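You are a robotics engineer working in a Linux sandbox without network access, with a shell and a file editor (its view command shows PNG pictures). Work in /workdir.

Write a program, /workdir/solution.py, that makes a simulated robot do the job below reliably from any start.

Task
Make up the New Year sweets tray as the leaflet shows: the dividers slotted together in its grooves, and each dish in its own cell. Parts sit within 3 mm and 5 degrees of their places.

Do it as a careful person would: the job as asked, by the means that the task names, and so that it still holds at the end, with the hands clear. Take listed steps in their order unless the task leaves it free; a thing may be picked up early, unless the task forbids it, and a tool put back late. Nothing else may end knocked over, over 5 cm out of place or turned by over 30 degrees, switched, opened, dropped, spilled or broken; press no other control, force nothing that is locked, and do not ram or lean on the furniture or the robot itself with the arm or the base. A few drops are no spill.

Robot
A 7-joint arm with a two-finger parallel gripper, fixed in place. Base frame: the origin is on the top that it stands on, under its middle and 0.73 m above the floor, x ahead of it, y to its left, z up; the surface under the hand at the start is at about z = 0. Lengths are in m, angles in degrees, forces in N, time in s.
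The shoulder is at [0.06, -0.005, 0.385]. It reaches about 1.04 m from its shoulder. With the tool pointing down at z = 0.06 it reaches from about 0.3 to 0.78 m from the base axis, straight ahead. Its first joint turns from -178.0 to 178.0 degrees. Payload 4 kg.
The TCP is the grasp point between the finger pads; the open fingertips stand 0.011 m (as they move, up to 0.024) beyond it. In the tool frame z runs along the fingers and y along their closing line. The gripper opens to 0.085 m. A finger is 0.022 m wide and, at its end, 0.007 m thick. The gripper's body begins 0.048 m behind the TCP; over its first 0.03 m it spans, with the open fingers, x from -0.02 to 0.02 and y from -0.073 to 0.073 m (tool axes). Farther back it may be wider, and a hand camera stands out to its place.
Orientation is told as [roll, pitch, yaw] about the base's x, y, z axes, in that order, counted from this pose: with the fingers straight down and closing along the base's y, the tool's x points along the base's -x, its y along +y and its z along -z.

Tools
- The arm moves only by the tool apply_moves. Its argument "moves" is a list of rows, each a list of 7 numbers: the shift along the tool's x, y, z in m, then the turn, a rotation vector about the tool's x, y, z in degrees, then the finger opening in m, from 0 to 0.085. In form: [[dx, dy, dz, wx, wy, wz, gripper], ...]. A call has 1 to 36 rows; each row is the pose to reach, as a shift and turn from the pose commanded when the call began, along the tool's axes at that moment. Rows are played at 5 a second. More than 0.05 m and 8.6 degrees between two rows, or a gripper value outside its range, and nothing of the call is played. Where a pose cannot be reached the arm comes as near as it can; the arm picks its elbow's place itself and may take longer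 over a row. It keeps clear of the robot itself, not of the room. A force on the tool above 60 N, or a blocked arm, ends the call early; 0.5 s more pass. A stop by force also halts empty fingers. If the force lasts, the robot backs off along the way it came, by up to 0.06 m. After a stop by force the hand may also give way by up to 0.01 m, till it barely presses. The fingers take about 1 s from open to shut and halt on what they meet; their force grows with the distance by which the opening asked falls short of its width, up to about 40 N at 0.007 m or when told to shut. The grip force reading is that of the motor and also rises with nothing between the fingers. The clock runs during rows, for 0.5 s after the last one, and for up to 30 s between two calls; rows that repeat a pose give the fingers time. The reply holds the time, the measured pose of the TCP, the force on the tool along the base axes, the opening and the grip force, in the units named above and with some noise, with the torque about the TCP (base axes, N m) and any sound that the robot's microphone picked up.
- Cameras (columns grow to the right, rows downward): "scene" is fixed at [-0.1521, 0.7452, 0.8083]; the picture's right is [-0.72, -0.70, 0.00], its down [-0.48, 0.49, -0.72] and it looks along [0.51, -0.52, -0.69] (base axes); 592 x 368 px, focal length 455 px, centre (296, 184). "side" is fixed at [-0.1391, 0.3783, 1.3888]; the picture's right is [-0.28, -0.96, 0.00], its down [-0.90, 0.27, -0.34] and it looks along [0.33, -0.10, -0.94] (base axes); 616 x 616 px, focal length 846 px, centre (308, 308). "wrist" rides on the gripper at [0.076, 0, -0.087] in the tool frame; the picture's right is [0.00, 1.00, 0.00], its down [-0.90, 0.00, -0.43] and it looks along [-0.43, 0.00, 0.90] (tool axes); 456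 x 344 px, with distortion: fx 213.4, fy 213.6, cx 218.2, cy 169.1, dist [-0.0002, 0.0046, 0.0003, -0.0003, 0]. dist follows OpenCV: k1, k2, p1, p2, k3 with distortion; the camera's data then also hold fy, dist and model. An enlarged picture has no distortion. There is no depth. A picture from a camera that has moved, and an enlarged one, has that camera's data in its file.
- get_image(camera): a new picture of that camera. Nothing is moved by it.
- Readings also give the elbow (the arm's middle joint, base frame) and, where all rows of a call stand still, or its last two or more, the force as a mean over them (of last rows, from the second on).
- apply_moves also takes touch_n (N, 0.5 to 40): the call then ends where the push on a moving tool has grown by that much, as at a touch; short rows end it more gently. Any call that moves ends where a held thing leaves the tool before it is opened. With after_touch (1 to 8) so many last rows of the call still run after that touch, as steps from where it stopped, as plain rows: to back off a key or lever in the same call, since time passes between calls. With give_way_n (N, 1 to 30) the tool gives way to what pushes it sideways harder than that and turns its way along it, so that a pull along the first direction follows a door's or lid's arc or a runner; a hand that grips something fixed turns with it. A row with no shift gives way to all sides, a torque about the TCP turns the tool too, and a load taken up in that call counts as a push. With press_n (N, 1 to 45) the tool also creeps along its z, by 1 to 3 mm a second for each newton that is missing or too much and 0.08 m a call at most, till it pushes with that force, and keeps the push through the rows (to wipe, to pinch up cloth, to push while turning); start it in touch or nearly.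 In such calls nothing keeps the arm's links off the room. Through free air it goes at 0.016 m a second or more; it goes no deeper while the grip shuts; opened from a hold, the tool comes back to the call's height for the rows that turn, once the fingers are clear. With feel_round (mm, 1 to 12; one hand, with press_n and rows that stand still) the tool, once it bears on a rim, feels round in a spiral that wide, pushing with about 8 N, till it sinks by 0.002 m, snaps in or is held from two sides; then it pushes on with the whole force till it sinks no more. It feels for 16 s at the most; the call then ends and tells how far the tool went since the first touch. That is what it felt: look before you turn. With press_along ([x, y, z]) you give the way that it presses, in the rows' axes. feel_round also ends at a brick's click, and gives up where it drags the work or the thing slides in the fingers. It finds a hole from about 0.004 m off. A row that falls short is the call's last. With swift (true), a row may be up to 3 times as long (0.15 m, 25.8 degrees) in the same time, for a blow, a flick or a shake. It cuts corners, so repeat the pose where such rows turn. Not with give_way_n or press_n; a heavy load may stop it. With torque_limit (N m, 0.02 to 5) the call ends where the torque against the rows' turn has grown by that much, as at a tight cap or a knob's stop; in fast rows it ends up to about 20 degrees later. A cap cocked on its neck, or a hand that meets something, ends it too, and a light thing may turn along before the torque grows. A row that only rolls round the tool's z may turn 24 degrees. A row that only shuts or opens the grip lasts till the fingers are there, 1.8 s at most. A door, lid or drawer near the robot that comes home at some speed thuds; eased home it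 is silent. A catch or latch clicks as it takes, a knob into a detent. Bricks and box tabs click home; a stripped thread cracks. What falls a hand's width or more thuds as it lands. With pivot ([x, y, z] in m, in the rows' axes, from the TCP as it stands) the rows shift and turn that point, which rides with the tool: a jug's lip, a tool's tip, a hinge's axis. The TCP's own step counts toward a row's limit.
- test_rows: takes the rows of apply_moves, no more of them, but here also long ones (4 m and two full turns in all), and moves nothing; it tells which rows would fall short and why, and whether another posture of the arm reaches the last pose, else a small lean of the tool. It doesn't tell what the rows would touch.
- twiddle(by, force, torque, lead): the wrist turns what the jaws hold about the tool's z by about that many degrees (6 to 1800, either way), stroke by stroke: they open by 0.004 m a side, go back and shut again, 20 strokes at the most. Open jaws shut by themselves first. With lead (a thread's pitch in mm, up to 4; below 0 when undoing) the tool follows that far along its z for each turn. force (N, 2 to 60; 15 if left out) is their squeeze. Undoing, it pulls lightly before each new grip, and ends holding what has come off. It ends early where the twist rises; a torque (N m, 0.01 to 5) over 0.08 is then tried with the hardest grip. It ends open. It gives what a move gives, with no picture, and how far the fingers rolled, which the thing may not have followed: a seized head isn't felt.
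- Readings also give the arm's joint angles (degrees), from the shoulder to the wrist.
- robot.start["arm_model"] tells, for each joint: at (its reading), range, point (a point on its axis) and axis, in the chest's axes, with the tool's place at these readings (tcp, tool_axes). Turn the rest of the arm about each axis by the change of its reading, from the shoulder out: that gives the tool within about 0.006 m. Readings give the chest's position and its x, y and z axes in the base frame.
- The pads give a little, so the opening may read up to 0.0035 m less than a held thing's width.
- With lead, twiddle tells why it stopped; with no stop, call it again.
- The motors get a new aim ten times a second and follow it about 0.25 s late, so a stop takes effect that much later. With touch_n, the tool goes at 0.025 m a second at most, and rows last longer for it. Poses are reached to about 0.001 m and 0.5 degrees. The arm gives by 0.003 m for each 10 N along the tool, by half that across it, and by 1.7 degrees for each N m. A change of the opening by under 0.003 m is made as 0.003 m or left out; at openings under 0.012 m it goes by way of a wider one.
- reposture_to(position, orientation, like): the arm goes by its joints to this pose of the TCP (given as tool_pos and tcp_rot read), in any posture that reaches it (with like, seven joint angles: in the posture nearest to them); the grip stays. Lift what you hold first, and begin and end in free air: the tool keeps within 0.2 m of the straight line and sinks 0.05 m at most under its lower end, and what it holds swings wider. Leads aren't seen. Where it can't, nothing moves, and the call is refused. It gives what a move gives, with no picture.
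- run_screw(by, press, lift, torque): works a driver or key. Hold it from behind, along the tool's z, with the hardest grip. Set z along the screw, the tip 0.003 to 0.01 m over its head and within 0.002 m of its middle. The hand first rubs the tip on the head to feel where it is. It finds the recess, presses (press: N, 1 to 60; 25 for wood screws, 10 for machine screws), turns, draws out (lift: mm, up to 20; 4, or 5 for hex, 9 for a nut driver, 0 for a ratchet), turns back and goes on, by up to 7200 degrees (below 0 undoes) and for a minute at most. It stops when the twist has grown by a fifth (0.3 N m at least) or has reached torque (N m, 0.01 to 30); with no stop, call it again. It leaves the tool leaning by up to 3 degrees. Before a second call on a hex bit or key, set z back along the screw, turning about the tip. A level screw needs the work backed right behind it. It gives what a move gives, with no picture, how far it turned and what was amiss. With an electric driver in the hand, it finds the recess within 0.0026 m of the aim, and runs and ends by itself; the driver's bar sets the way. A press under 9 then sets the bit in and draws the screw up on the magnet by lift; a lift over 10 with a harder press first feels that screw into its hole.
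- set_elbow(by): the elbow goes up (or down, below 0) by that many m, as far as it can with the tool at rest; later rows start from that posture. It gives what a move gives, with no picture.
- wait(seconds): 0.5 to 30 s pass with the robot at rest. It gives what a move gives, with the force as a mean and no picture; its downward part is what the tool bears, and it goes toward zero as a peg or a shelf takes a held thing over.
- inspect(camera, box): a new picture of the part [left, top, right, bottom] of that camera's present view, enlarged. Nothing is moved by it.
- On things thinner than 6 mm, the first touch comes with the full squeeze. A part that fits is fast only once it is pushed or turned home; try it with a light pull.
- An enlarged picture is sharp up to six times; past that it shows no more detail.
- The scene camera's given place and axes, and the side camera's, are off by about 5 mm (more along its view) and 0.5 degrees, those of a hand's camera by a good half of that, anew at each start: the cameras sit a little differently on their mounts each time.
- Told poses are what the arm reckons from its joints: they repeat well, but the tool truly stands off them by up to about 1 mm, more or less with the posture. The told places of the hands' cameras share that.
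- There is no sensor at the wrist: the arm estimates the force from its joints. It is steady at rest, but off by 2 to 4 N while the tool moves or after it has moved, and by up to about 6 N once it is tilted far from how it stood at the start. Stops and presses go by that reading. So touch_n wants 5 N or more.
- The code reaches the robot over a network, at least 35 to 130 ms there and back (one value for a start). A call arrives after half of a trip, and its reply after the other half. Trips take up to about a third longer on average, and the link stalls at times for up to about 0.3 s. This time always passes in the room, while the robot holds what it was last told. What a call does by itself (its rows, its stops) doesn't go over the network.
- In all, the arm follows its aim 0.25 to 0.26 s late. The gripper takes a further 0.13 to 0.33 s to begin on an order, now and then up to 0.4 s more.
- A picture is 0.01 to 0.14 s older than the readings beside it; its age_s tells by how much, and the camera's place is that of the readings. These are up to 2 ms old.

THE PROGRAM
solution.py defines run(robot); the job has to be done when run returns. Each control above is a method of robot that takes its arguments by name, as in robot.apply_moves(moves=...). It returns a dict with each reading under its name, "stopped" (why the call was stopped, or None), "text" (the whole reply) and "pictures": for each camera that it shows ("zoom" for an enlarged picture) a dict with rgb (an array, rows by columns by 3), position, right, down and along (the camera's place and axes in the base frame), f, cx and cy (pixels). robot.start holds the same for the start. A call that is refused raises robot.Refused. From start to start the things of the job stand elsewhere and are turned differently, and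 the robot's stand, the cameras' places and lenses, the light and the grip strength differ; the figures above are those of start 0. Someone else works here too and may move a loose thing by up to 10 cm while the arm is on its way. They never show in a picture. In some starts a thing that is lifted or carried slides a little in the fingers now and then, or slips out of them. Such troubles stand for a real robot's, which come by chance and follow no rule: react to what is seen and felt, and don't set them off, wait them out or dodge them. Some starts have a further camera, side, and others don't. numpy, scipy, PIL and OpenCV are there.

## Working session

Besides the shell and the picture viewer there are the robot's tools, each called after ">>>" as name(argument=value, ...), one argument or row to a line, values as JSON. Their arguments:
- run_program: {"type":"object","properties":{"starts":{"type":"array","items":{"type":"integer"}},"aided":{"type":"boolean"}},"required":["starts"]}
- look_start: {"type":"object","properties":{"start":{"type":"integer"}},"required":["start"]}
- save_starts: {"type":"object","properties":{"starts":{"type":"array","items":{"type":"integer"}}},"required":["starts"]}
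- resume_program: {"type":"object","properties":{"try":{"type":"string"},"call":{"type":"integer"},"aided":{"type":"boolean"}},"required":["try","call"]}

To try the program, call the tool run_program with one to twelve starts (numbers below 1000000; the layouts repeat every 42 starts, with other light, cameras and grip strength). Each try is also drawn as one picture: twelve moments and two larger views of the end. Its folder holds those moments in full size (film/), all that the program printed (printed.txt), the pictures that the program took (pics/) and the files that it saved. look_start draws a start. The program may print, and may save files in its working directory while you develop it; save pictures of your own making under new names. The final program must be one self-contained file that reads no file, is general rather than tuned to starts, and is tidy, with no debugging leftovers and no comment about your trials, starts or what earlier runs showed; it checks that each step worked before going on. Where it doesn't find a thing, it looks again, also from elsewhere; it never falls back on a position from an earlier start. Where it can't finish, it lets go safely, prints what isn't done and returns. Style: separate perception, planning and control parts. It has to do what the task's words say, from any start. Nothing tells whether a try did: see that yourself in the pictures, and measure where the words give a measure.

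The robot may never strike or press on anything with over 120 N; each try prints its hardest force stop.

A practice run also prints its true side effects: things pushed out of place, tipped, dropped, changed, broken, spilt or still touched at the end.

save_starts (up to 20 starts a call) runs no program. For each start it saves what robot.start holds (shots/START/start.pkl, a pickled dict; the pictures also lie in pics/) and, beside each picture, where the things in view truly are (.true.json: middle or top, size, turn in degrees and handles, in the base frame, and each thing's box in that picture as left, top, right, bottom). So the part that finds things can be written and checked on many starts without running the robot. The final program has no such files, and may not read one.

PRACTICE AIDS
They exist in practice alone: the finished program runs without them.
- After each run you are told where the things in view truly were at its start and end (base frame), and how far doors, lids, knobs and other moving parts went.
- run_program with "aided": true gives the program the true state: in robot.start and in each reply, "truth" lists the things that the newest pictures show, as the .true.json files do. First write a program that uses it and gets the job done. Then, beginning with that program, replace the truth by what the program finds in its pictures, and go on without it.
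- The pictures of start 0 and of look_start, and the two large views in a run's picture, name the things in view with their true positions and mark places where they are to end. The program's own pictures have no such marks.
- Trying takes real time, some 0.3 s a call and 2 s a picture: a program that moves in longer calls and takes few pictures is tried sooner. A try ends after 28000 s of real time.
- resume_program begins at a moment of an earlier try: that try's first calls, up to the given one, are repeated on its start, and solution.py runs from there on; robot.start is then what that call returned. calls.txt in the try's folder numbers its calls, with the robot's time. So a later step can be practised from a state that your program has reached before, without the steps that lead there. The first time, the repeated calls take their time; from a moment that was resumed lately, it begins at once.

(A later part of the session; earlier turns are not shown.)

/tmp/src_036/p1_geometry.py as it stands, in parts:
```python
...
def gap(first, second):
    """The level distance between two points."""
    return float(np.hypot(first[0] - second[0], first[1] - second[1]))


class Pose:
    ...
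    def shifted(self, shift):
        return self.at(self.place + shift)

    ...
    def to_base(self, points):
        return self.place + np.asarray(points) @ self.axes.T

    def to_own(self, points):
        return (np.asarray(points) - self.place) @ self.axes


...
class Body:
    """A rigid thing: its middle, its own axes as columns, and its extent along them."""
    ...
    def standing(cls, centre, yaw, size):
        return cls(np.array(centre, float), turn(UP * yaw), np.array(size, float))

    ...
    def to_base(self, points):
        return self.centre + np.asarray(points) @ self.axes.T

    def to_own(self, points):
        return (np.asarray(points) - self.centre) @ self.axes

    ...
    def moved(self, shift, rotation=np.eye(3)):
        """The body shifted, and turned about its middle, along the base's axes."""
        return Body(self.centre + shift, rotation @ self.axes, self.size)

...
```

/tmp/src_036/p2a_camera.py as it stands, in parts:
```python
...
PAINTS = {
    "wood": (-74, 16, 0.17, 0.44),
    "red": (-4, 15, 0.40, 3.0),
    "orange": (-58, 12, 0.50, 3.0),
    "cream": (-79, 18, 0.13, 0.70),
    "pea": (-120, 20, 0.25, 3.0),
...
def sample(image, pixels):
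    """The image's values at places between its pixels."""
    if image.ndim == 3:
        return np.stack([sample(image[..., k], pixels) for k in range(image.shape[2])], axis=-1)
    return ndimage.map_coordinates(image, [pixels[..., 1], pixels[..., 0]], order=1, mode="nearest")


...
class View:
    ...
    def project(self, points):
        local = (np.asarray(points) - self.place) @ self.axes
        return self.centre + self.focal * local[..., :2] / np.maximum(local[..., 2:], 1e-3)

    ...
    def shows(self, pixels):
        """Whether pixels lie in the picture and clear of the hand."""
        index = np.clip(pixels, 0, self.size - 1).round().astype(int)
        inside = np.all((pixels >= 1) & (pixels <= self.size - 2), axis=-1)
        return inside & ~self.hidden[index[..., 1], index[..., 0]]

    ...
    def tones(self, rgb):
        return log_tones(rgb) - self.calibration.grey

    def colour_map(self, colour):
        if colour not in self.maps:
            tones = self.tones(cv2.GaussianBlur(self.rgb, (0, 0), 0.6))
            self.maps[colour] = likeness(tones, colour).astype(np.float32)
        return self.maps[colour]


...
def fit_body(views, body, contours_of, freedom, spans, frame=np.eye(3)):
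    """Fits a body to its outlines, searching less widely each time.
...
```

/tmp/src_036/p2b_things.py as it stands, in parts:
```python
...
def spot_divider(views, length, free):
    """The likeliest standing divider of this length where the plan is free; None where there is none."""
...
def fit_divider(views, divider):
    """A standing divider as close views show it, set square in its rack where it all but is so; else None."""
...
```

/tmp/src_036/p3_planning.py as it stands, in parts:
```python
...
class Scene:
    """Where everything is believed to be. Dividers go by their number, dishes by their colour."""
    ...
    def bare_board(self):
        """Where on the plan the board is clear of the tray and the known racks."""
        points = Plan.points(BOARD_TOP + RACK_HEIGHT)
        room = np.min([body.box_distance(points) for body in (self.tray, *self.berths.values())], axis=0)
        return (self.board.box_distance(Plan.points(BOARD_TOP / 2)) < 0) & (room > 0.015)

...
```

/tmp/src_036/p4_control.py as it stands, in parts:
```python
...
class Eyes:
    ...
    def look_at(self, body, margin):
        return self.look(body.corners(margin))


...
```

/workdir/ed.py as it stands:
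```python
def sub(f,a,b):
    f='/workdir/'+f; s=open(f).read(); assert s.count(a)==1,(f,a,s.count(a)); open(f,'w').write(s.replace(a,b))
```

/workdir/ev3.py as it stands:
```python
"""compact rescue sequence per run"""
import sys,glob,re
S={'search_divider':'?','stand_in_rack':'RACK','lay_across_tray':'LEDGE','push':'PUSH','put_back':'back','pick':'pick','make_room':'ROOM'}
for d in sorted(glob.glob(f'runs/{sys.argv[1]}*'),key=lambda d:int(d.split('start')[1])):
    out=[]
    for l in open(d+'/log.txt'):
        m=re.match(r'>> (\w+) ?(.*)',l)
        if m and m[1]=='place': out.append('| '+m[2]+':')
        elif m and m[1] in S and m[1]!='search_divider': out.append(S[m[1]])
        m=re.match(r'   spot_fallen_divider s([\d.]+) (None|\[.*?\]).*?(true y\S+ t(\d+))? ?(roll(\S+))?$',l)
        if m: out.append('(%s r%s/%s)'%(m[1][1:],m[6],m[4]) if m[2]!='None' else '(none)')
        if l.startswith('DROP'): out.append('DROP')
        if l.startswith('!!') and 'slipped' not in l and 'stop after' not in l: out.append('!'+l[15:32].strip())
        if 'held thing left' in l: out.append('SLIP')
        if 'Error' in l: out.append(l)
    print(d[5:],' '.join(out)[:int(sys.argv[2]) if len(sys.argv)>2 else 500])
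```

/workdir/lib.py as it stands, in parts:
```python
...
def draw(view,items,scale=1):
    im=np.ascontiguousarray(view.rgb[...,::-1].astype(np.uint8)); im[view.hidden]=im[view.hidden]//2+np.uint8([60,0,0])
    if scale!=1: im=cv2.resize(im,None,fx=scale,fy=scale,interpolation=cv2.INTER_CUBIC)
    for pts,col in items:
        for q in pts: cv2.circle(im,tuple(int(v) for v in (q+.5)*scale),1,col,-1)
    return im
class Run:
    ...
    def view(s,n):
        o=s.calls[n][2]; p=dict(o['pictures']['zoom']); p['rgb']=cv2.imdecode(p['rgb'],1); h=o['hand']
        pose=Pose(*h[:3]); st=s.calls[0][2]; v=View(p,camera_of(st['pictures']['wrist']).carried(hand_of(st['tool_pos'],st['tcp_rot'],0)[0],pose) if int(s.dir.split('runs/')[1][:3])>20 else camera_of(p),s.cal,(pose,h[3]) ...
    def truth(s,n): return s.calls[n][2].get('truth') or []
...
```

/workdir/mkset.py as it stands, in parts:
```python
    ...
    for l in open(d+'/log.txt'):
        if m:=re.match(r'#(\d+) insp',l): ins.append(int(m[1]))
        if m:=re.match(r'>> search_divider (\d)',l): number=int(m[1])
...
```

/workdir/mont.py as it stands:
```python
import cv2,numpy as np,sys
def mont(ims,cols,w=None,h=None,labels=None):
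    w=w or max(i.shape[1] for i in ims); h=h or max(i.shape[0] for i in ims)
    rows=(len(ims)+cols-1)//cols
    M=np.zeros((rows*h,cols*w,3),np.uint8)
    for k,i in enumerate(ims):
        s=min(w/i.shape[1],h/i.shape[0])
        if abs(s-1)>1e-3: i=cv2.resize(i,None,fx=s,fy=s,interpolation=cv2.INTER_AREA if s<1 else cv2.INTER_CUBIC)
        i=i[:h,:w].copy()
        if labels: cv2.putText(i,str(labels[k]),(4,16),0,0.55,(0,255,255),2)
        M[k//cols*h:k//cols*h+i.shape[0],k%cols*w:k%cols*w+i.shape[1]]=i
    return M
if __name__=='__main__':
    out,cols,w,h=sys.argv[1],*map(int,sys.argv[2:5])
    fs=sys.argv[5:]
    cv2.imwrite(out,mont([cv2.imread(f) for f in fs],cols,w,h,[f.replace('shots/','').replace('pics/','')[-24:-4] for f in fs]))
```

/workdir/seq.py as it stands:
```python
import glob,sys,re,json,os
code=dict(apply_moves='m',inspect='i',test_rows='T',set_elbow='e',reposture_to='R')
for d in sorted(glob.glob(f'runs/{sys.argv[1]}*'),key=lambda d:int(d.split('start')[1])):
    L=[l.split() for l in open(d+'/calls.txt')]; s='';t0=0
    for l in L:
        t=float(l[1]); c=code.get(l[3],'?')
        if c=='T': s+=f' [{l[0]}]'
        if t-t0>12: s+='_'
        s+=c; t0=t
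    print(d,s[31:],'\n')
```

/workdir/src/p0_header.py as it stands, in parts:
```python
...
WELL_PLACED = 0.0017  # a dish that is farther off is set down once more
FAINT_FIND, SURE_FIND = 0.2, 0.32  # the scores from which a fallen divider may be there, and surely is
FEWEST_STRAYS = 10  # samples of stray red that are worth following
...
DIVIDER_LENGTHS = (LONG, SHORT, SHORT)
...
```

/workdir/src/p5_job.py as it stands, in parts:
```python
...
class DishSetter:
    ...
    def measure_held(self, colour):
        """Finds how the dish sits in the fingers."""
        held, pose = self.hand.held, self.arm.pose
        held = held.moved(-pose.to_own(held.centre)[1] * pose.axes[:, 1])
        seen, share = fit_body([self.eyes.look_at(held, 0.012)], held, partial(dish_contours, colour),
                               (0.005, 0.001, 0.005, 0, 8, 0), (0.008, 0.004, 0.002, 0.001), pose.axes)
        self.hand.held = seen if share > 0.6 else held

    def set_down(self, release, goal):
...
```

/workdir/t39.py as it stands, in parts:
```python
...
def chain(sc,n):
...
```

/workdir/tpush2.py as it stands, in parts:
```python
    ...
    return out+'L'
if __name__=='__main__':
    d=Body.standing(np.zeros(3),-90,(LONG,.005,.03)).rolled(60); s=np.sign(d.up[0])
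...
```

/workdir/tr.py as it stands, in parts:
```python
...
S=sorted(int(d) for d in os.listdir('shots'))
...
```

```bash
cd /workdir; python3 seq.py 036 2>&1 | grep -A3 241 | cut -c1-600; ls runs/036_start241 | head; cat runs/036_start241/printed.txt; sed -n '100,112p' runs/036_start241/calls.txt | cut -c1-200; cat mz.py
```

```text
runs/036_start207 miimmiimimmmimimmmmmmiimmiimiimmiimimmmimimmmmmmmmmmiimmiimiimmiimimmmimimmmmmmiimmiimiimmii [123]Tmimmmmimmmmmiimmiimiimmii [149]Tmimmmmimmmmmiimmiimiimmii [175]Tmimmmmimmmmmiimmiimiimmii [201]Tmimmmmimmmmmiimmiimiimmii [227]Tmimmmmmiimmii [241]Tmimmmmimmmmmiimmiimiimmii [267]Tmimmmmimmmmmiimmiimiiiiiiiiiimmiiiiiiiiii 

runs/036_start208 i_miimmiimimmmimimmmmmmiimmiimiimmiimimmmimimmmmmmmmmmiimmiimiimmiiemimmmimimmmmmmmmiimmiimiimmii [128]Tmimmmmmiimmii [142]Tmimmmmmiimmii [156]Tmimmmmimmmmmiimmiimiimmii [182]Tmimmmmimmmmmiimmiimiimmii [208]Tmimmmmimmmmmiimmiimiimmii [234]Tmimmmmimmmmemiimmii [254]Temimmmmimmmmmiimmiimiimmii [281]Tmimmmmimmmmmiimmiimiimmii [307]Tmimmmmimmmmmiimmiimiiiiiiiiiimmiiiiiiiiii 

--
runs/036_start241 _miimmiimimmmimimmmmmmiimmiimiimmiimimmmimimmmmmmiimmiimiimmiimimmmimmmmmmiemimimimimimimimiimmiimimmmimmmimimimimimimimimmmmmmmmimimimimimimimimmmmmmimimimimmmmmmmmmmimimimimmmmmmimmmmmiimmiimmmmmimmmmmiimmiimmmmmmimimimimiimmiimmmmmimmmmmiimmiimmmmmimmmmmiimmiimmmmmimmmmmiimmiimmmmmimmmmmiimmiimmmmmimmmmmiimmiimmmmmimmmmm 

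calls.txt
film
film.png
pics
printed.txt
solution.py
Stopped: the right short divider wouldn't go into its place. Not done: the right short divider, the yellow dish, the green dish, the white dish, the blue dish, the pink dish, the purple dish.
100 211.7 s apply_moves
101 213.3 s apply_moves
102 214.9 s apply_moves
103 216.5 s apply_moves
104 222.2 s apply_moves
105 222.3 s inspect
106 224.2 s set_elbow
107 227.9 s apply_moves
108 228.0 s inspect
109 232.4 s apply_moves
110 232.6 s inspect
111 236.2 s apply_moves
112 236.3 s inspect
import glob,sys,cv2,numpy as np
from mont import mont
d,a,b,step=sys.argv[1],*map(int,sys.argv[2:5])
n=[int(l.split()[0]) for l in open(f'runs/{d}/calls.txt') if l.split()[3]=='inspect']
F=sorted(glob.glob(f'runs/{d}/pics/*zoom.png')); print(len(n),len(F),[f.split('/')[-1][:3] for f in F[:8]],n[:8])
ims=[]
for k,f in [(k,f) for k,f in zip(n,F) if a<=k<=b][::step]:
    im=cv2.resize(cv2.imread(f),(266,200),interpolation=cv2.INTER_AREA); cv2.putText(im,str(k),(3,16),0,.6,(0,255,255),2); ims.append(im)
cv2.imwrite(sys.argv[5],mont(ims,6))
```

View /workdir/runs/036_start241/film.png

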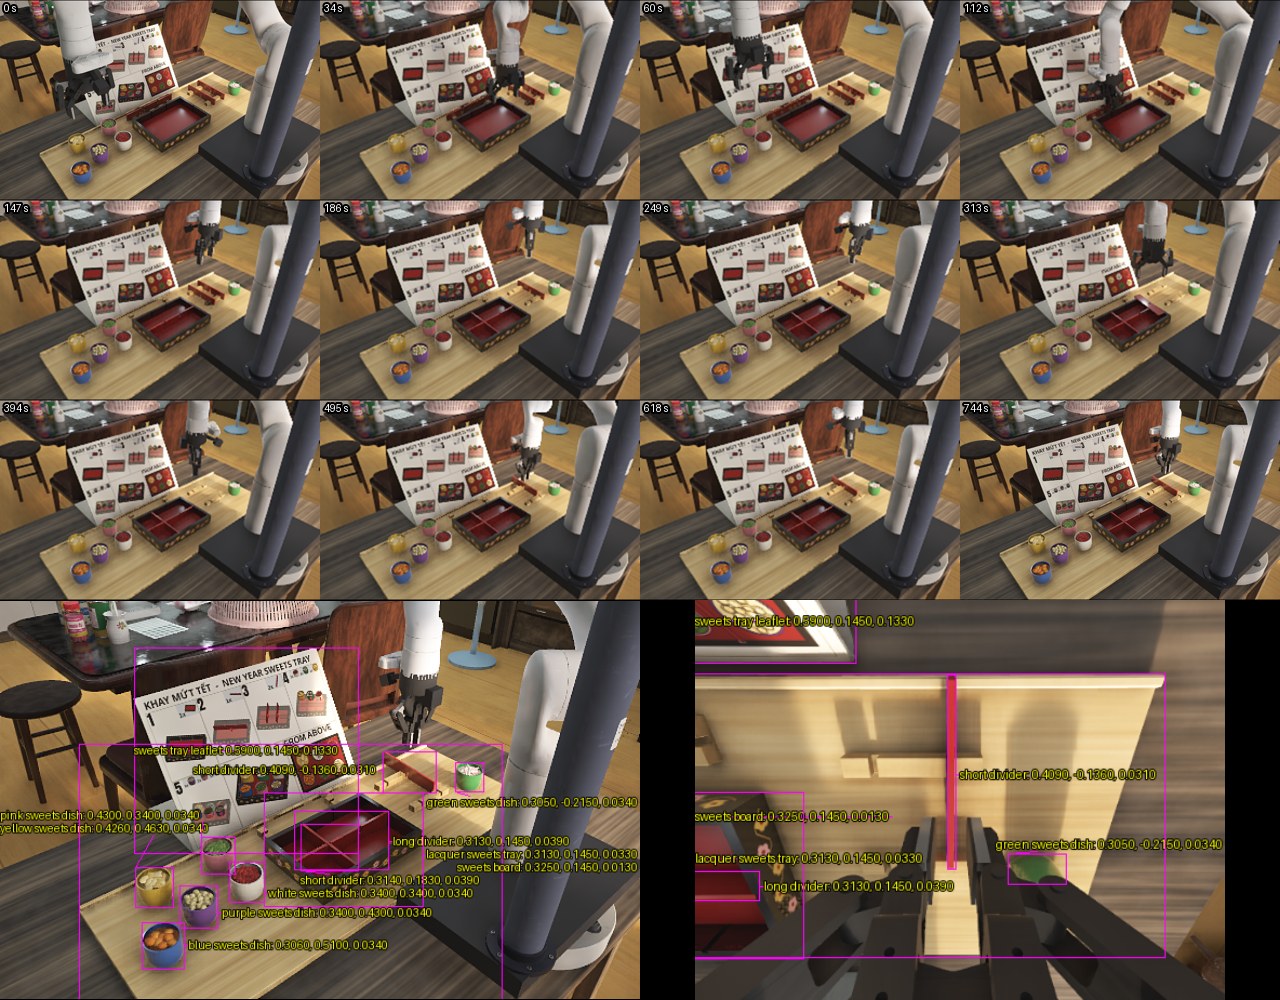

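```bash
cd /workdir && ./build.sh && grep -n "^def fit_divider" -A24 src/p2b_things.py; grep -n "^def divider_contours" -A22 src/p2b_things.py
```

```text
2288 solution.py
166:def fit_divider(views, divider):
167-    """A standing divider as close views show it, set square in its rack where it all but is so; else None."""
168-    divider, share = fit_body(views, divider, divider_contours, (0.006, 0.006, 0.003, 0, 3, 3),
169-                              (0.008, 0.003, 0.0015), divider.axes)
170-    racked = BOARD_TOP + RACK_FLOOR + DIVIDER_HEIGHT / 2
171-    if divider.tilt < 2 and abs(divider.centre[2] - racked) < 0.0025:
172-        divider = Body.standing(level(divider.centre, racked), divider.yaw, divider.size)
173-    return divider if share > 0.6 else None
174-
175-
176-def find_leaflet(view):
177-    """The leaflet, placed by the black frame of its drawing of the tray from above."""
178-    green = cv2.GaussianBlur(view.rgb[..., 1], (0, 0), 0.7)
179-    paper = cv2.dilate(green, np.ones((9, 9), np.uint8))
180-    rise = np.sin(np.radians(LEAFLET_SLOPE))
181-    heights = rise * (LEAFLET_SIZE[0] / 2 + PANEL_PLACE[0] + PANEL_SIZE[0] / 2 * np.array([-1, -1, 1, 1]))
182-    for darkness in (0.5, 0.4, 0.6, 0.3):
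183-        for outline in cv2.findContours((green < darkness * paper).astype(np.uint8),
184-                                        cv2.RETR_LIST, cv2.CHAIN_APPROX_SIMPLE)[0]:
185-            corners = cv2.approxPolyDP(outline, 0.02 * cv2.arcLength(outline, True), True)[:, 0]
186-            if len(corners) != 4:
187-                continue
188-            for first in range(4):
189-                rays = view.rays(np.roll(corners, first, axis=0))
190-                points = view.place + rays * ((heights - view.place[2]) / np.minimum(rays[:, 2], -0.01))[:, None]
157:def divider_contours(divider, view):
158-    """The top of a divider as a band, and those of its ends that stand out against the ground."""
159-    length, width, height = divider.size
160-    middle = np.linspace((0.005 - length / 2, 0, height / 2), (length / 2 - 0.005, 0, height / 2), 80)
161-    ends = straight_edges(top_corners(divider.size - (DIVIDER_CHAMFER, 0, 0)), (6, 0, 6, 0), 0.002)
162-    return [Contour(middle, middle + (0.001, 0, 0), "red", width),
163-            Contour(*facing_away(*ends, divider.to_own(view.place)), "red")]
164-
165-
166-def fit_divider(views, divider):
167-    """A standing divider as close views show it, set square in its rack where it all but is so; else None."""
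168-    divider, share = fit_body(views, divider, divider_contours, (0.006, 0.006, 0.003, 0, 3, 3),
169-                              (0.008, 0.003, 0.0015), divider.axes)
170-    racked = BOARD_TOP + RACK_FLOOR + DIVIDER_HEIGHT / 2
171-    if divider.tilt < 2 and abs(divider.centre[2] - racked) < 0.0025:
172-        divider = Body.standing(level(divider.centre, racked), divider.yaw, divider.size)
173-    return divider if share > 0.6 else None
174-
175-
176-def find_leaflet(view):
177-    """The leaflet, placed by the black frame of its drawing of the tray from above."""
178-    green = cv2.GaussianBlur(view.rgb[..., 1], (0, 0), 0.7)
179-    paper = cv2.dilate(green, np.ones((9, 9), np.uint8))
```

>>> run_program(
  starts=[241],
  aided=true,
)

```text
start 241: the program ran to its end; ended at 1064 s after 542 calls; force stops 0; side effects: none; picture: runs/037_start241/film.png
truly, at the start (base frame, m): long divider middle [0.44, 0.145, 0.031], turned -90.0 degrees; short divider middle [0.37, -0.075, 0.031], turned 0.0 degrees; short divider middle [0.37, -0.135, 0.031], turned 0.0 degrees; yellow sweets dish middle [0.426, 0.463, 0.034], turned 56.0 degrees; green sweets dish middle [0.305, -0.215, 0.034], turned 78.0 degrees; white sweets dish middle [0.34, 0.34, 0.034], turned -90.0 degrees; blue sweets dish middle [0.306, 0.51, 0.034], turned -34.0 degrees; pink sweets dish middle [0.43, 0.34, 0.034], turned -90.0 degrees; purple sweets dish middle [0.34, 0.43, 0.034], turned -90.0 degrees; lacquer sweets tray middle [0.313, 0.145, 0.033], turned -90.0 degrees; sweets board middle [0.325, 0.145, 0.013], turned -90.0 degrees
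truly, at the end (base frame, m): long divider middle [0.313, 0.145, 0.039], turned -90.0 degrees; short divider middle [0.313, 0.182, 0.039], turned 0.0 degrees; short divider middle [0.313, 0.108, 0.039], turned 0.0 degrees; yellow sweets dish middle [0.351, 0.22, 0.046], turned 55.0 degrees; green sweets dish middle [0.351, 0.144, 0.046], turned 78.0 degrees; white sweets dish middle [0.351, 0.07, 0.046], turned -90.0 degrees; blue sweets dish middle [0.275, 0.22, 0.046], turned -49.0 degrees; pink sweets dish middle [0.277, 0.145, 0.046], turned -90.0 degrees; purple sweets dish middle [0.276, 0.07, 0.046], turned -102.0 degrees; lacquer sweets tray middle [0.313, 0.145, 0.033], turned -90.0 degrees; sweets board middle [0.325, 0.145, 0.013], turned -90.0 degrees; sweets tray leaflet middle [0.59, 0.145, 0.133], turned -90.0 degrees
The dividers and the dishes are in their places.
```

```bash
cd /workdir && cp /tmp/final_036.py solution.py; python3 ev3.py 037 700; awk '/^>> place 2/{f=1} f' runs/037_start241/log.txt | grep -E '^(!!|>> (push|stand|lay|pick|put)|   spot_fallen|   fit (fit_div|measure|pick))|held thing' | head -36 | cut -c1-150
```

```text
037_start241 | 0: pick | 1: pick SLIP (.48 r-90/90) (.52 r90/90) RACK !fingers didn't ge (.68 r90/90) (.85 r-90/90) LEDGE SLIP (.55 r90/93) (.60 r-90/93) RACK pick | 2: pick !an't be made out back (.32 r0/0) (.35 r0/0) pick | yellow: pick !sn't where it was !yellow dish wasn' pick pick pick | green: pick | white: pick | blue: pick | pink: pick | purple: pick SLIP pick
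   fit fit_divider divider_contours share 0.65 d[-0.0 0.4 -0.9] [409.5 -135.2 30.1] y0.15 t0.2@0 err[39.5 -0.2 -0.9] true y0 t0
>> pick 2
   fit pick divider_contours share 0.71 d[-0.0 -0.2 0.0] [409.5 -135.4 31.0] y-0.07 t0.0@0 err[39.5 -0.4 0.0] true y0 t0
   fit measure_held_divider divider_contours share 0.00 d[0.0 0.0 0.0] [409.0 -135.4 80.8] y-0.07 t0.0@-133 err[39.0 -0.4 -0.2] true y0 t0
!! SETBACK it can't be made out in the fingers
>> put_back
   spot_fallen_divider s0.32 [369.4 -135.0 31.0] y-179.81 t0.7@-180 err[-0.6 0.0 0.0] true y0 t0 roll0
   spot_fallen_divider s0.35 [368.6 -135.1 30.8] y0.29 t0.5@-180 err[-1.4 -0.1 -0.2] true y0 t0 roll0
   fit fit_divider divider_contours share 0.97 d[1.6 -0.2 -1.0] [370.2 -135.2 29.8] y0.12 t0.1@-179 err[0.2 -0.2 -1.2] true y0 t0
>> pick 2
   fit pick divider_contours share 0.98 d[0.0 0.2 0.0] [370.2 -135.0 31.0] y0.13 t0.0@0 err[0.2 -0.0 0.0] true y0 t0
   fit measure_held_divider divider_contours share 0.90 d[-0.0 -0.2 -0.0] [370.5 -135.2 81.5] y-0.08 t0.0@86 err[0.5 -0.2 -0.5] true y0 t0
   fit fit_divider divider_contours share 0.96 d[-1.1 -0.1 0.6] [312.3 107.9 39.4] y0.06 t0.5@-96 err[-0.7 -0.1 0.4] true y0 t0
>> pick yellow
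   fit pick yellow share 0.00 d[0.0 0.0 0.0] [426.2 463.1 34.0] y0.00 t0.0@0 err[27.2 -60.9 0.0] true y56 t0
!! SETBACK it isn't where it was
!! SETBACK the yellow dish wasn't found
>> pick yellow
   fit pick yellow share 0.89 d[-0.4 0.3 0.0] [398.8 523.9 34.0] y0.00 t0.0@0 err[-0.2 -0.1 0.0] true y56 t0
   fit measure_held yellow share 0.72 d[-4.6 -1.1 4.1] [346.0 217.7 96.5] y0.34 t3.8@53 err[-4.0 -2.3 -4.5] true y57 t1
>> pick yellow
   fit pick yellow share 1.00 d[-0.3 0.2 0.0] [355.3 223.7 46.0] y0.00 t0.0@0 err[0.3 0.7 0.0] true y58 t0
   fit measure_held yellow share 0.73 d[-4.6 -1.3 4.6] [346.6 217.3 96.4] y-0.06 t4.0@45 err[-4.4 -2.7 -4.6] true y58 t0
>> pick yellow
   fit pick yellow share 1.00 d[-0.1 -0.1 0.0] [356.7 222.7 46.0] y0.00 t0.0@0 err[-0.3 -0.3 0.0] true y55 t0
   fit measure_held yellow share 0.84 d[0.3 -0.2 -0.4] [350.3 220.2 102.0] y0.00 t0.2@45 err[-0.7 0.2 1.0] true y55 t0
>> pick green
   fit pick green share 0.97 d[0.2 0.1 0.0] [305.2 -215.0 34.0] y0.00 t0.0@0 err[0.2 0.0 0.0] true y78 t0
   fit measure_held green share 0.92 d[0.4 -0.2 -0.8] [350.6 145.3 101.7] y-0.10 t0.1@-45 err[-0.4 0.3 0.7] true y78 t0
>> pick white
   fit pick white share 1.00 d[0.0 0.4 0.0] [340.1 340.2 34.0] y0.00 t0.0@0 err[0.1 0.2 0.0] true y-90 t0
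   fit measure_held white share 1.00 d[0.1 -0.2 -0.8] [350.8 69.8 101.6] y0.00 t0.2@-170 err[-0.2 0.8 0.6] true y-90 t0
>> pick blue
   fit pick blue share 1.00 d[-0.4 -0.1 0.0] [305.9 510.0 34.0] y0.00 t0.0@0 err[-0.1 -0.0 0.0] true y-34 t0
   fit measure_held blue share 1.00 d[0.7 -0.2 -0.8] [276.4 219.9 101.6] y-14.60 t0.4@-92 err[0.4 -0.1 0.6] true y-48 t0
>> pick pink
```

```bash
cd /workdir
grep -n "^def spot_divider" -A32 src/p2b_things.py | cut -d- -f2-; grep -E "spot_divider|^>> survey" runs/037_start241/log.txt | head -5 | cut -c1-130; grep -n -A12 "^>> survey" runs/037_start241/log.txt | grep insp | head -4; grep -n "def colour_map" -A14 src/p2a_camera.py | cut -d- -f2-
```

```text
127:def spot_divider(views, length, free):
    """The likeliest standing divider of this length where the plan is free; None where there is none."""
    top = BOARD_TOP + RACK_FLOOR + DIVIDER_HEIGHT
    red = np.max([Plan.paint(views, "red", top - 0.003, shift) for shift in (-0.0015, 0, 0.0015)], axis=0)
    red = (red * free).astype(np.float32)

    def score_at(yaw):
        middle = Plan.mean_over(red, (0.6 * length, 0.008), yaw)
        ends = Plan.mean_over(red, (length, 0.008), yaw, (0.6 * length, 0.008))
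        return (np.minimum(middle, ends) - Plan.mean_over(red, (length + 0.04, 0.008), yaw, (length, 0.008))
                - Plan.mean_over(red, (length, 0.07), yaw, (length, 0.045)))

    findings = []
    for _ in range(3):
        score, place, yaw = Plan.best(score_at, np.arange(-90, 90, 3))
        guess = Body.standing(level(place, top - DIVIDER_HEIGHT / 2), yaw, (length, DIVIDER_THICKNESS, DIVIDER_HEIGHT))
        red[guess.box_distance(Plan.points(guess.centre[2])) < 0.02] = 0
        divider, share = fit_body(views, guess, divider_contours, (0.005, 0.005, 0, 0, 0, 3), (0.008, 0.004))
        findings.append((score * share, divider))
    certainty, divider = max(findings, key=lambda finding: finding[0])
    return divider if certainty > 0.15 else None


def rack_under(divider):
    """The two blocks that a divider stands in."""
    offset, *size = RACK_BLOCKS[divider.size[0]]
    return [Body.standing(level(divider.to_base((side * offset, 0, 0)), BOARD_TOP + RACK_HEIGHT / 2), divider.yaw,
                          (*size, RACK_HEIGHT)) for side in (-1, 1)]


def divider_contours(divider, view):
    """The top of a divider as a band, and those of its ends that stand out against the ground."""
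    length, width, height = divider.size
>> survey
   fit spot_divider divider_contours share 0.89 d[0.1 1.0 0.0] [440.1 145.0 31.0] y-89.99 t0.0@0 err[0.1 0.0 0.0] true y-90 t0
   fit spot_divider divider_contours share 0.73 d[0.9 4.4 0.0] [408.9 -75.6 31.0] y0.07 t0.0@0 err[-31.1 -220.6 0.0] true y-90 t0
   fit spot_divider divider_contours share 0.55 d[-2.9 0.2 0.0] [333.1 -135.8 31.0] y0.10 t0.0@0 err[-106.9 -280.8 0.0] true y-90 
   spot_divider [440.1 145.0 31.0] y-89.99 t0.0@0 err[0.1 0.0 0.0] true y-90 t0
32-#25 insp  
34-#27 insp  
36-#29 insp  
38-#31 insp  
128:    def colour_map(self, colour):
        if colour not in self.maps:
            tones = self.tones(cv2.GaussianBlur(self.rgb, (0, 0), 0.6))
            self.maps[colour] = likeness(tones, colour).astype(np.float32)
        return self.maps[colour]


@dataclass
class Contour:
    """Points on a line round a body, in its own frame, each with a point a little ahead; the body lies to the left.

    The line is the body's edge or, where it has a width, the middle of a narrow band on the body's top.
    """
    points: np.ndarray
    ahead: np.ndarray
```

```bash
cd /workdir && grep -E "^   spot_divider" runs/037_start241/log.txt | head -3 | cut -c1-130; grep -n "^def likeness" -B12 -A14 src/p2a_camera.py | cut -d- -f2- | cut -c1-130; python3 - <<'EOF'
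from lib import *
r=Run('037_start241'); ims=[]; print(r.cal.grey)
for n in (29,31):
    v=r.view(n); p=v.project(np.array([[.37,-.105,.04]]))[0].astype(int)
    for im in (draw(v,[],1),cv2.cvtColor((v.colour_map('red')*255).astype(np.uint8),cv2.COLOR_GRAY2BGR)):
        im=cv2.copyMakeBorder(im,150,150,150,150,cv2.BORDER_CONSTANT); ims.append(cv2.resize(im[p[1]+70:p[1]+230,p[0]+70:p[0]+230],None,fx=1.7,fy=1.7,interpolation=cv2.INTER_CUBIC))
cv2.imwrite('/tmp/s241.png',mont(ims,4))
EOF
```

```text
   spot_divider [440.1 145.0 31.0] y-89.99 t0.0@0 err[0.1 0.0 0.0] true y-90 t0
   spot_divider [370.4 -75.6 31.0] y0.07 t0.0@0 err[0.4 -0.6 0.0] true y0 t0
   spot_divider [409.5 -135.6 31.0] y0.08 t0.0@0 err[39.5 -0.6 0.0] true y0 t0
SWEETS = {"yellow": "cream", "green": "white", "white": "red",
          "blue": "orange", "pink": "pea", "purple": "cream"}
# The chroma of each dish's filling as the leaflet prints it.
PRINTS = {"yellow": (0.13, -0.42), "green": (0.06, -0.02), "white": (0.87, -0.04),
          "blue": (0.50, -0.65), "pink": (-0.18, -0.54), "purple": (0.09, -0.30)}


def ramp(value, middle, width):
    """A soft step from 0 to 1."""
    return np.clip(0.5 + (value - middle) / width, 0.0, 1.0)


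34:def likeness(tones, colour):
    """How well tones match a named colour, from 0 to 1."""
    saturation, light = np.hypot(tones[..., 0], tones[..., 1]), tones[..., 2]
    if colour in ("white", "white lip"):
        return ramp(saturation, 0.17, -0.08) * ramp(light, -0.42, 0.25)
    if colour == "black":
        return ramp(saturation, 0.2, -0.1) * ramp(light, -0.3, -0.4)
    hue, tolerance, least, most = PAINTS[colour]
    off_hue = np.abs(wrapped(np.degrees(np.arctan2(tones[..., 1], tones[..., 0])) - hue))
    return (ramp(off_hue, tolerance, -0.6 * tolerance)
            * ramp(saturation, least, 0.04 + 0.2 * least) * ramp(saturation, most, -0.12))


def log_tones(rgb):
    """Two chroma values and a lightness for each colour; a tint of the light only shifts them."""
[ 0.09 -0.05  4.92]
```

View /tmp/s241.png

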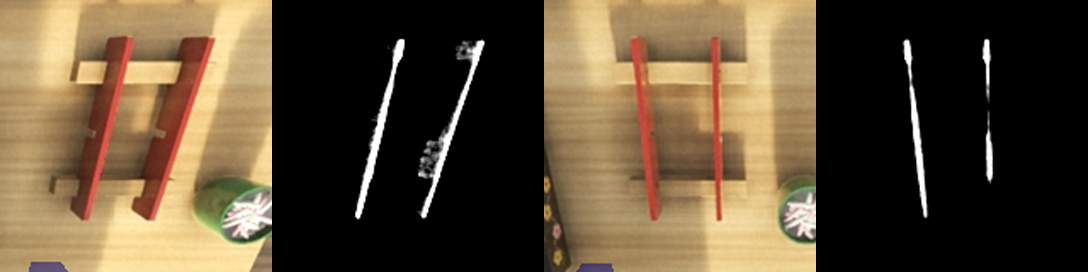

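```bash
cd /workdir && grep -n "^PAINTS" -B1 -A4 src/p2a_camera.py | cut -d- -f2- | cut -c1-130; grep -n "^def balance_colours" -A14 src/p2*.py | cut -d- -f3- | cut -c1-130; cat > hue.py <<'EOF'
from lib import *
import re
from multiprocessing import Pool
def one(d):
    try: r=Run(d.split('/')[-1])
    except Exception as e: return None
    L=open(d+'/log.txt').read(); k=L.index('>> survey'); ns=[int(x) for x in re.findall(r'#(\d+) insp',L[k:])[:4]]
    T=[t for n in ns for t in r.truth(n) if 'divider' in t['name']]
    if not T: return None
    H=[];M=[]
    for n in ns:
        v=r.view(n); tones=v.tones(cv2.GaussianBlur(v.rgb,(0,0),.6))
        for t in {str(t['centre']):t for t in T}.values():
            b=Body.standing(np.array(t['centre']),t['yaw'],t['size']); P=b.to_base(np.linspace((-.07,0,.012),(.07,0,.012),30))
            px=np.array([v.project(P+s*b.axes[:,1]) for s in np.linspace(-.003,.003,7)]); ok=v.shows(px[3])
            tt=sample(tones,px); best=tt[...,0].argmax(0); tt=tt[best,np.arange(30)][ok]; H+=list(tt); M+=list(sample(v.colour_map('red'),px).max(0)[ok])
    H=np.array(H); h=np.degrees(np.arctan2(H[:,1],H[:,0])); s=np.hypot(H[:,0],H[:,1])
    return np.mean(M),'%s red %.2f hue %s sat %s grey %s'%(d[5:],np.mean(M),np.percentile(h,[5,50,95]).round(),np.percentile(s,[5,50,95]).round(2),np.round(r.cal.grey,2))
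if __name__=='__main__':
    D={d.split('_')[1]:d for d in sorted(glob.glob('runs/02[2-9]_*')+glob.glob('runs/03[1-57]_*'))}
    with Pool(2) as p: R=sorted(x for x in p.map(one,list(D.values())) if x)
    print(len(R)); print('\n'.join(x[1] for x in R[:5]+R[len(R)//2:][:2]+R[-2:]))
EOF
OMP_NUM_THREADS=1 python3 hue.py; cat runs/02[2-9]_*/log.txt runs/03[1-5]_*/log.txt | grep -E "fit fit_divider" | awk '{s=$5; z=$11+0; k=(z<34)?"rack":"tray"; b=int(s*20)/20; c[k" "b]++} END{for(x in c) print x":"c[x]}' | sort | tr '\n' ' '
```

```text
# A dish's glossy wall takes on some of the board's colour; its lip doesn't.
9:PAINTS = {
    "wood": (-74, 16, 0.17, 0.44),
    "red": (-4, 15, 0.40, 3.0),
    "orange": (-58, 12, 0.50, 3.0),
    "cream": (-79, 18, 0.13, 0.70),
src/p2b_things.py:78:def balance_colours(views, tray, calibration):
    """Takes the tones of grey from the wood round the tray."""
    ring = tray.to_base(straight_edges(top_corners(tray.size + 0.06), (40,) * 4, 0.0)[0])
    ring[:, 2] = BOARD_TOP
    tones = np.concatenate([log_tones(sample(view.rgb, view.project(ring)[view.shows(view.project(ring))]))
                            for view in views])
    calibration.grey = np.median(tones, axis=0) - np.append(WOOD_CHROMA, -0.1)


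def calibrate(views, tray, calibration):
    """Finds the wrist camera's mount together with the tray, from views of it from several sides."""
    spread = np.array([0.003] * 3 + [0.005] * 3 + [0.02, 0.02, 3.0])

    def placed(values):
        change = values * spread
28
032_start7 red 0.91 hue [-21. -11.  -6.] sat [0.64 0.76 0.82] grey [-0.01  0.02  4.97]
033_start1 red 0.92 hue [-19. -11.  -5.] sat [0.62 0.72 0.81] grey [ 0.07 -0.01  5.12]
033_start6 red 0.93 hue [-19. -11.  -6.] sat [0.66 0.78 0.87] grey [ 0.07 -0.01  5.12]
037_start241 red 0.93 hue [-21. -10.  -2.] sat [0.61 0.8  0.88] grey [ 0.09 -0.05  4.92]
033_start23 red 0.94 hue [-21. -10.  -6.] sat [0.69 0.87 0.95] grey [ 0.09 -0.03  4.91]
022_start48 red 0.98 hue [-15.  -9.  -4.] sat [0.7  0.79 0.9 ] grey [ 0.04 -0.02  5.03]
032_start2 red 0.98 hue [-16.  -8.  -3.] sat [0.66 0.76 0.88] grey [0.01 0.04 5.04]
035_start17 red 1.00 hue [-15.  -8.  -1.] sat [0.57 0.71 0.85] grey [ 0.03 -0.01  5.  ]
033_start3 red 1.00 hue [-14.  -6.  -2.] sat [0.62 0.74 0.9 ] grey [0.02 0.01 5.15]
rack 0.3:1 rack 0.45:7 rack 0.4:1 rack 0.55:1 rack 0.5:3 rack 0.6:1 rack 0.75:1 rack 0.7:1 rack 0.85:44 rack 0.8:4 rack 0.95:94 rack 0.9:233 rack 1:3 tray 0.1:1 tray 0.25:3 tray 0.2:6 tray 0.35:1 tray 0.3:2 tray 0.4:4 tray 0.55:3 tray 0.5:2 tray 0.65:5 tray 0.6:4 tray 0.75:3 tray 0.85:116 tray 0.8:23 tray 0.95:76 tray 0.9:186 tray 0:1 tray 1:1 
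```

```bash
cd /workdir && python3 - <<'EOF'
from ed import sub
sub('src/p2a_camera.py','''    "red": (-4, 15, 0.40, 3.0),
''','''    "red": (-4, 15, 0.40, 3.0),
    "thin red": (-11, 21, 0.40, 3.0),  # blurred with the wood beside it
''')
sub('src/p2b_things.py','Plan.paint(views, "red", top - 0.003, shift)','Plan.paint(views, "thin red", top - 0.003, shift)')
EOF
cat > t37.py <<'EOF'
from lib import *
import re
from multiprocessing import Pool
def one(d):
    try: r=Run(d.split('/')[-1])
    except Exception: return None
    out=dict(d=d[5:],spot=[],slide=[],held=[]); aided=any(r.truth(n) for n in range(40))
    if not aided: return None
    L=open(d+'/log.txt').read(); k=L.index('>> survey'); ns=[int(x) for x in re.findall(r'#(\d+) insp',L[k:])[:4]]; V=[r.view(n) for n in ns]
    T=[t for n in ns for t in r.truth(n) if 'divider' in t['name']]; f=next(f for f in r.fits if f[0]=='spot')
    keep=PAINTS['thin red']
    for paint in (PAINTS['red'],keep):
        PAINTS['thin red']=paint; sc=Scene(f[5],f[6]); e=[]
        for v in V: v.maps.clear()
        for n in range(3):
            b=spot_divider(V,DIVIDER_LENGTHS[n],sc.bare_board())
            if not b: e.append(999); break
            sc.berths[n]=b; e.append(min(gap(b.centre,t['centre']) for t in T)*1e3)
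        out['spot'].append(max(e))
    for f in [f for f in r.fits if f[0]=='fit_divider' and f[7].centre[2]<.034 and f[8]>.8][:2]:
        W=[r.view(n) for n in f[1]]; b=f[7]
        for s in (.008,.012,.016,.02,.03,-.008,-.012,-.016,-.02,-.03):
            c,sh=fit_body(W,b.moved(s*b.axes[:,0]),divider_contours,f[4],f[5],b.axes); out['slide'].append((abs(s),gap(c.centre,b.centre),sh))
    for f in [f for f in r.fits if f[0]=='measure_held']:
        t=[t for t in r.truth(f[1][0]) if t['name'].startswith(f[3])]
        if not t: continue
        W=[r.view(f[1][0])]; fits=[fit_body(W,f[2],partial(dish_contours,f[3]),f[4],sp,f[6]) for sp in (f[5],f[5][2:])]
        out['held'].append([x for b,sh in fits+[(f[2],0)] for x in (gap(b.centre,t[0]['centre'])*1e3,sh)])
    return out
if __name__=='__main__':
    cv2.setNumThreads(1)
    with Pool(2) as p: R=[x for x in p.map(one,sorted(glob.glob('runs/02[1-9]_*')+glob.glob('runs/03[2-57]_*')),chunksize=2) if x]
    pickle.dump(R,open('/tmp/t37.pkl','wb')); S=np.array([x['spot'] for x in R])
    print(len(R),'survey error mm old/new: max',S.max(0),'over 3mm',(S>3).sum(0),'median',np.median(S,0))
    A=np.array([y for x in R for y in x['slide']])
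    for s in np.unique(A[:,0]): B=A[A[:,0]==s]; bad=B[B[:,1]>.002]; print('slide',s,'uncaught',len(bad),'of',len(B),'shares',np.percentile(bad[:,2],[50,90,100]) if len(bad) else '')
    H=np.array([y for x in R for y in x['held']]); old=np.where(H[:,1]>.6,H[:,0],H[:,4]); best=np.where(H[:,3]>H[:,1],H[:,2],H[:,0]); new=np.where(np.maximum(H[:,1],H[:,3])>.6,best,H[:,4])
    print(len(H),'held over 2mm old/new',(old>2).sum(),(new>2).sum(),'mean',old.mean(),new.mean()); print(H[(old>2.5)|(new>2.5)][:12,:5])
EOF
export OMP_NUM_THREADS=1 OPENBLAS_NUM_THREADS=1; time timeout 570 python3 t37.py
```

```text
real	9m30.022s
user	0m0.519s
sys	0m0.092s
```

```bash
cd /workdir && pkill -f t37.py; ls -d runs/02[1-9]_* runs/03[2-57]_* | wc -l; export OMP_NUM_THREADS=1 OPENBLAS_NUM_THREADS=1; time timeout 200 python3 -c "
from t37 import *
cv2.setNumThreads(1)
t=time.time(); o=one('runs/037_start241'); print(time.time()-t,o['spot']); print(np.array(o['held']).round(2))"
```

```text
94
22.697528839111328 [39.55400525255219, 1.1050782326568436]
[[4.61 0.72 0.36 0.85 0.11 0.  ]
 [5.19 0.73 0.18 0.85 0.46 0.  ]
 [0.69 0.84 0.69 0.85 0.77 0.  ]
 [0.44 0.92 0.44 0.92 0.87 0.  ]
 [0.85 1.   0.85 1.   0.6  0.  ]
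 [0.43 1.   0.43 1.   0.77 0.  ]
 [0.37 0.92 0.35 0.92 0.19 0.  ]
 [0.22 0.96 0.22 0.96 0.15 0.  ]]
real	0m23.370s
user	0m22.788s
sys	0m0.159s
```

```bash
cd /workdir
export OMP_NUM_THREADS=1 OPENBLAS_NUM_THREADS=1; python3 t37.py > /tmp/t37.out 2>&1; cat /tmp/t37.out
```

```text
multiprocessing.pool.RemoteTraceback: 
"""
Traceback (most recent call last):
  File "/workdir/t37.py", line 13, in one
    PAINTS['thin red']=paint; sc=Scene(f[5],f[6]); e=[]
                                       ~^^^
IndexError: list index out of range
"""

The above exception was the direct cause of the following exception:

Traceback (most recent call last):
  File "/workdir/t37.py", line 32, in <module>
    with Pool(2) as p: R=[x for x in p.map(one,sorted(glob.glob('runs/02[1-9]_*')+glob.glob('runs/03[2-57]_*')),chunksize=2) if x]
                                     ~~~~~^^^^^^^^^^^^^^^^^^^^^^^^^^^^^^^^^^^^^^^^^^^^^^^^^^^^^^^^^^^^^^^^^^^^^^^^^^^^^^^^^^
IndexError: list index out of range
```

```bash
cd /workdir && sed -i "s/02\[1-9\]_/02[2-9]_/; s/^    keep=PAINTS\['thin red'\]/    if len(f)<7: return None\n    keep=(-11,21,.4,3.)/; s/\[:2\]:$/[:1]:/" t37.py && python3 - <<'EOF'
from ed import sub
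sub('src/p5_job.py','''        """Finds how the dish sits in the fingers."""
        held, pose = self.hand.held, self.arm.pose
        held = held.moved(-pose.to_own(held.centre)[1] * pose.axes[:, 1])
        seen, share = fit_body([self.eyes.look_at(held, 0.012)], held, partial(dish_contours, colour),
                               (0.005, 0.001, 0.005, 0, 8, 0), (0.008, 0.004, 0.002, 0.001), pose.axes)
        self.hand.held = seen if share > 0.6 else held
''','''        """Finds how the dish sits in the fingers: much as it was taken or, where that fits better, shifted."""
        held, pose = self.hand.held, self.arm.pose
        held = held.moved(-pose.to_own(held.centre)[1] * pose.axes[:, 1])
        views, contours = [self.eyes.look_at(held, 0.012)], partial(dish_contours, colour)
        seen, share = max((fit_body(views, held, contours, (0.005, 0.001, 0.005, 0, 8, 0), spans, pose.axes)
                           for spans in ((0.008, 0.004, 0.002, 0.001), (0.002, 0.001))), key=lambda fit: fit[1])
        self.hand.held = seen if share > 0.6 else held
''')
EOF
export OMP_NUM_THREADS=1 OPENBLAS_NUM_THREADS=1; time timeout 575 python3 t37.py 2>&1 | tail -24
```

```text
                    ~~~~^^^^^^^^^^^^^^^
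    return list(map(*args))
  File "/workdir/t37.py", line 28, in one
    W=[r.view(f[1][0])]; fits=[fit_body(W,f[2],partial(dish_contours,f[3]),f[4],sp,f[6]) for sp in (f[5],f[5][2:])]
       ~~~~~~^^^^^^^^^
  File "/workdir/lib.py", line 23, in view
    o=s.calls[n][2]; p=dict(o['pictures']['zoom']); p['rgb']=cv2.imdecode(p['rgb'],1); h=o['hand']
                            ~~~~~~~~~~~~~^^^^^^^^
KeyError: 'zoom'
"""

The above exception was the direct cause of the following exception:

Traceback (most recent call last):
  File "/workdir/t37.py", line 33, in <module>
    with Pool(2) as p: R=[x for x in p.map(one,sorted(glob.glob('runs/02[2-9]_*')+glob.glob('runs/03[2-57]_*')),chunksize=2) if x]
                                     ~~~~~^^^^^^^^^^^^^^^^^^^^^^^^^^^^^^^^^^^^^^^^^^^^^^^^^^^^^^^^^^^^^^^^^^^^^^^^^^^^^^^^^^
KeyError: 'zoom'
real	9m1.467s
user	17m10.453s
sys	0m3.787s
```

```bash
cd /workdir && python3 - <<'EOF'
from ed import sub
sub('t37.py',"if __name__=='__main__':","def safe(d):\n    try: return one(d)\n    except (KeyError,IndexError,StopIteration): print('skipped',d[5:],flush=True)\nif __name__=='__main__':")
sub('t37.py',"p.map(one,","p.map(safe,")
EOF
export OMP_NUM_THREADS=1 OPENBLAS_NUM_THREADS=1; python3 t37.py > /tmp/t37.out 2>&1; grep -c skipped /tmp/t37.out; grep -v skipped /tmp/t37.out | tail -22
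```

```text
1
56 survey error mm old/new: max [39.55  9.87] over 3mm [7 6] median [1.17 1.1 ]
slide 0.008 uncaught 0 of 112 shares 
slide 0.012 uncaught 71 of 112 shares [0.77 0.79 0.82]
slide 0.016 uncaught 112 of 112 shares [0.75 0.77 0.8 ]
slide 0.02 uncaught 112 of 112 shares [0.74 0.75 0.78]
slide 0.03 uncaught 112 of 112 shares [0.72 0.73 0.76]
198 held over 2mm old/new 10 7 mean 0.8491289335286902 0.7959072540736435
[[4.62 0.76 0.87 0.9  0.68]
 [8.97 0.73 3.99 0.57 2.98]
 [6.85 0.79 3.48 0.51 3.62]
 [2.86 0.67 4.24 0.69 1.46]
 [5.12 0.6  5.07 0.7  4.75]
 [3.54 0.78 3.56 0.78 0.45]
 [4.61 0.72 0.36 0.85 0.11]
 [5.19 0.73 0.18 0.85 0.46]]
```

```bash
cd /workdir && python3 - <<'EOF'
from ed import sub
sub('src/p2b_things.py','''def fit_divider(views, divider):
    """A standing divider as close views show it, set square in its rack where it all but is so; else None."""
    divider, share = fit_body(views, divider, divider_contours, (0.006, 0.006, 0.003, 0, 3, 3),
                              (0.008, 0.003, 0.0015), divider.axes)
''','''def fit_divider(views, guess):
    """A standing divider as close views show it, set square in its rack where it all but is so; else None.

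    A middling fit may have missed the ends, so a good one is then sought farther along the divider.
    """
    fits = (fit_body(views, guess.moved(shift * guess.axes[:, 0]), divider_contours, (0.006, 0.006, 0.003, 0, 3, 3),
                     (0.008, 0.003, 0.0015), guess.axes) for shift in (0, 0.015, -0.015, 0.03, -0.03, 0.045, -0.045))
    first = next(fits)
    divider, share = next((fit for fit in itertools.chain([first], fits) if fit[1] > 0.83), first)
''')
EOF
cat > t38.py <<'EOF'
from lib import *
from multiprocessing import Pool
def one(d):
    out=[]
    try:
        r=Run(d.split('/')[-1])
        for f in [f for f in r.fits if f[0]=='fit_divider' and f[8]<=.83]:
            b=fit_divider([r.view(n) for n in f[1]],f[2]); T=[t for n in f[1] for t in r.truth(n) if 'divider' in t['name']]
            e=lambda b: min([gap(b.centre,t['centre'])*1e3 for t in T],default=-1)
            out.append('same' if (b is None and f[8]<=.6) or (b is not None and gap(b.centre,f[7].centre)<.001) else '%s share %.2f err %.1f -> %s'%(d[5:],f[8],e(f[7]),b and round(e(b),1)))
    except (KeyError,IndexError): pass
    return out
if __name__=='__main__':
    cv2.setNumThreads(1)
    with Pool(2) as p: R=sum(p.map(one,sorted(glob.glob('runs/02[5-9]_*')+glob.glob('runs/03[2-57]_*'))),[])
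    print(len(R),'same',R.count('same')); print('\n'.join(x for x in R if x!='same'))
EOF
export OMP_NUM_THREADS=1 OPENBLAS_NUM_THREADS=1; time python3 t38.py 2>&1 | tail -12
```

```text
41 same 39
034_start4 share 0.76 err 10.6 -> 0.3
037_start241 share 0.65 err 39.5 -> 9.6
real	0m9.882s
user	0m15.864s
sys	0m1.467s
```

```bash
cd /workdir && python3 - <<'EOF'
from ed import sub
sub('src/p2b_things.py','''    first = next(fits)
    divider, share = next((fit for fit in itertools.chain([first], fits) if fit[1] > 0.83), first)
''','''    divider, share = next(fits)
    if share < GOOD_FIT:
        good = (fit for fit in fits if fit[1] > GOOD_FIT)
        divider, share = max(good, key=lambda fit: fit[1], default=(divider, share))
''')
a='FAINT_FIND, SURE_FIND = 0.2'
sub('src/p0_header.py',a,"GOOD_FIT = 0.83  # the share of a divider's outline that is seen when both its ends are\n"+a)
EOF
export OMP_NUM_THREADS=1 OPENBLAS_NUM_THREADS=1; python3 t38.py 2>&1 | tail -5; ./build.sh final && awk 'length>120{print FNR": "length}' solution.py; cp solution.py /tmp/final_038.py; cp -r src /tmp/src_038; sed -n 20,27p solution.py
```

```text
41 same 39
034_start4 share 0.76 err 10.6 -> 0.3
037_start241 share 0.65 err 39.5 -> 0.3
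2193 solution.py
CAMERA_PLACE = np.array([0.076, 0.0, -0.087])

TOLERANCE = 0.0022  # how far off its place a part may be measured
WELL_PLACED = 0.0017  # a dish that is farther off is set down once more
GOOD_FIT = 0.83  # the share of a divider's outline that is seen when both its ends are
FAINT_FIND, SURE_FIND = 0.2, 0.32  # the scores from which a fallen divider may be there, and surely is
FEWEST_STRAYS = 10  # samples of stray red that are worth following
```

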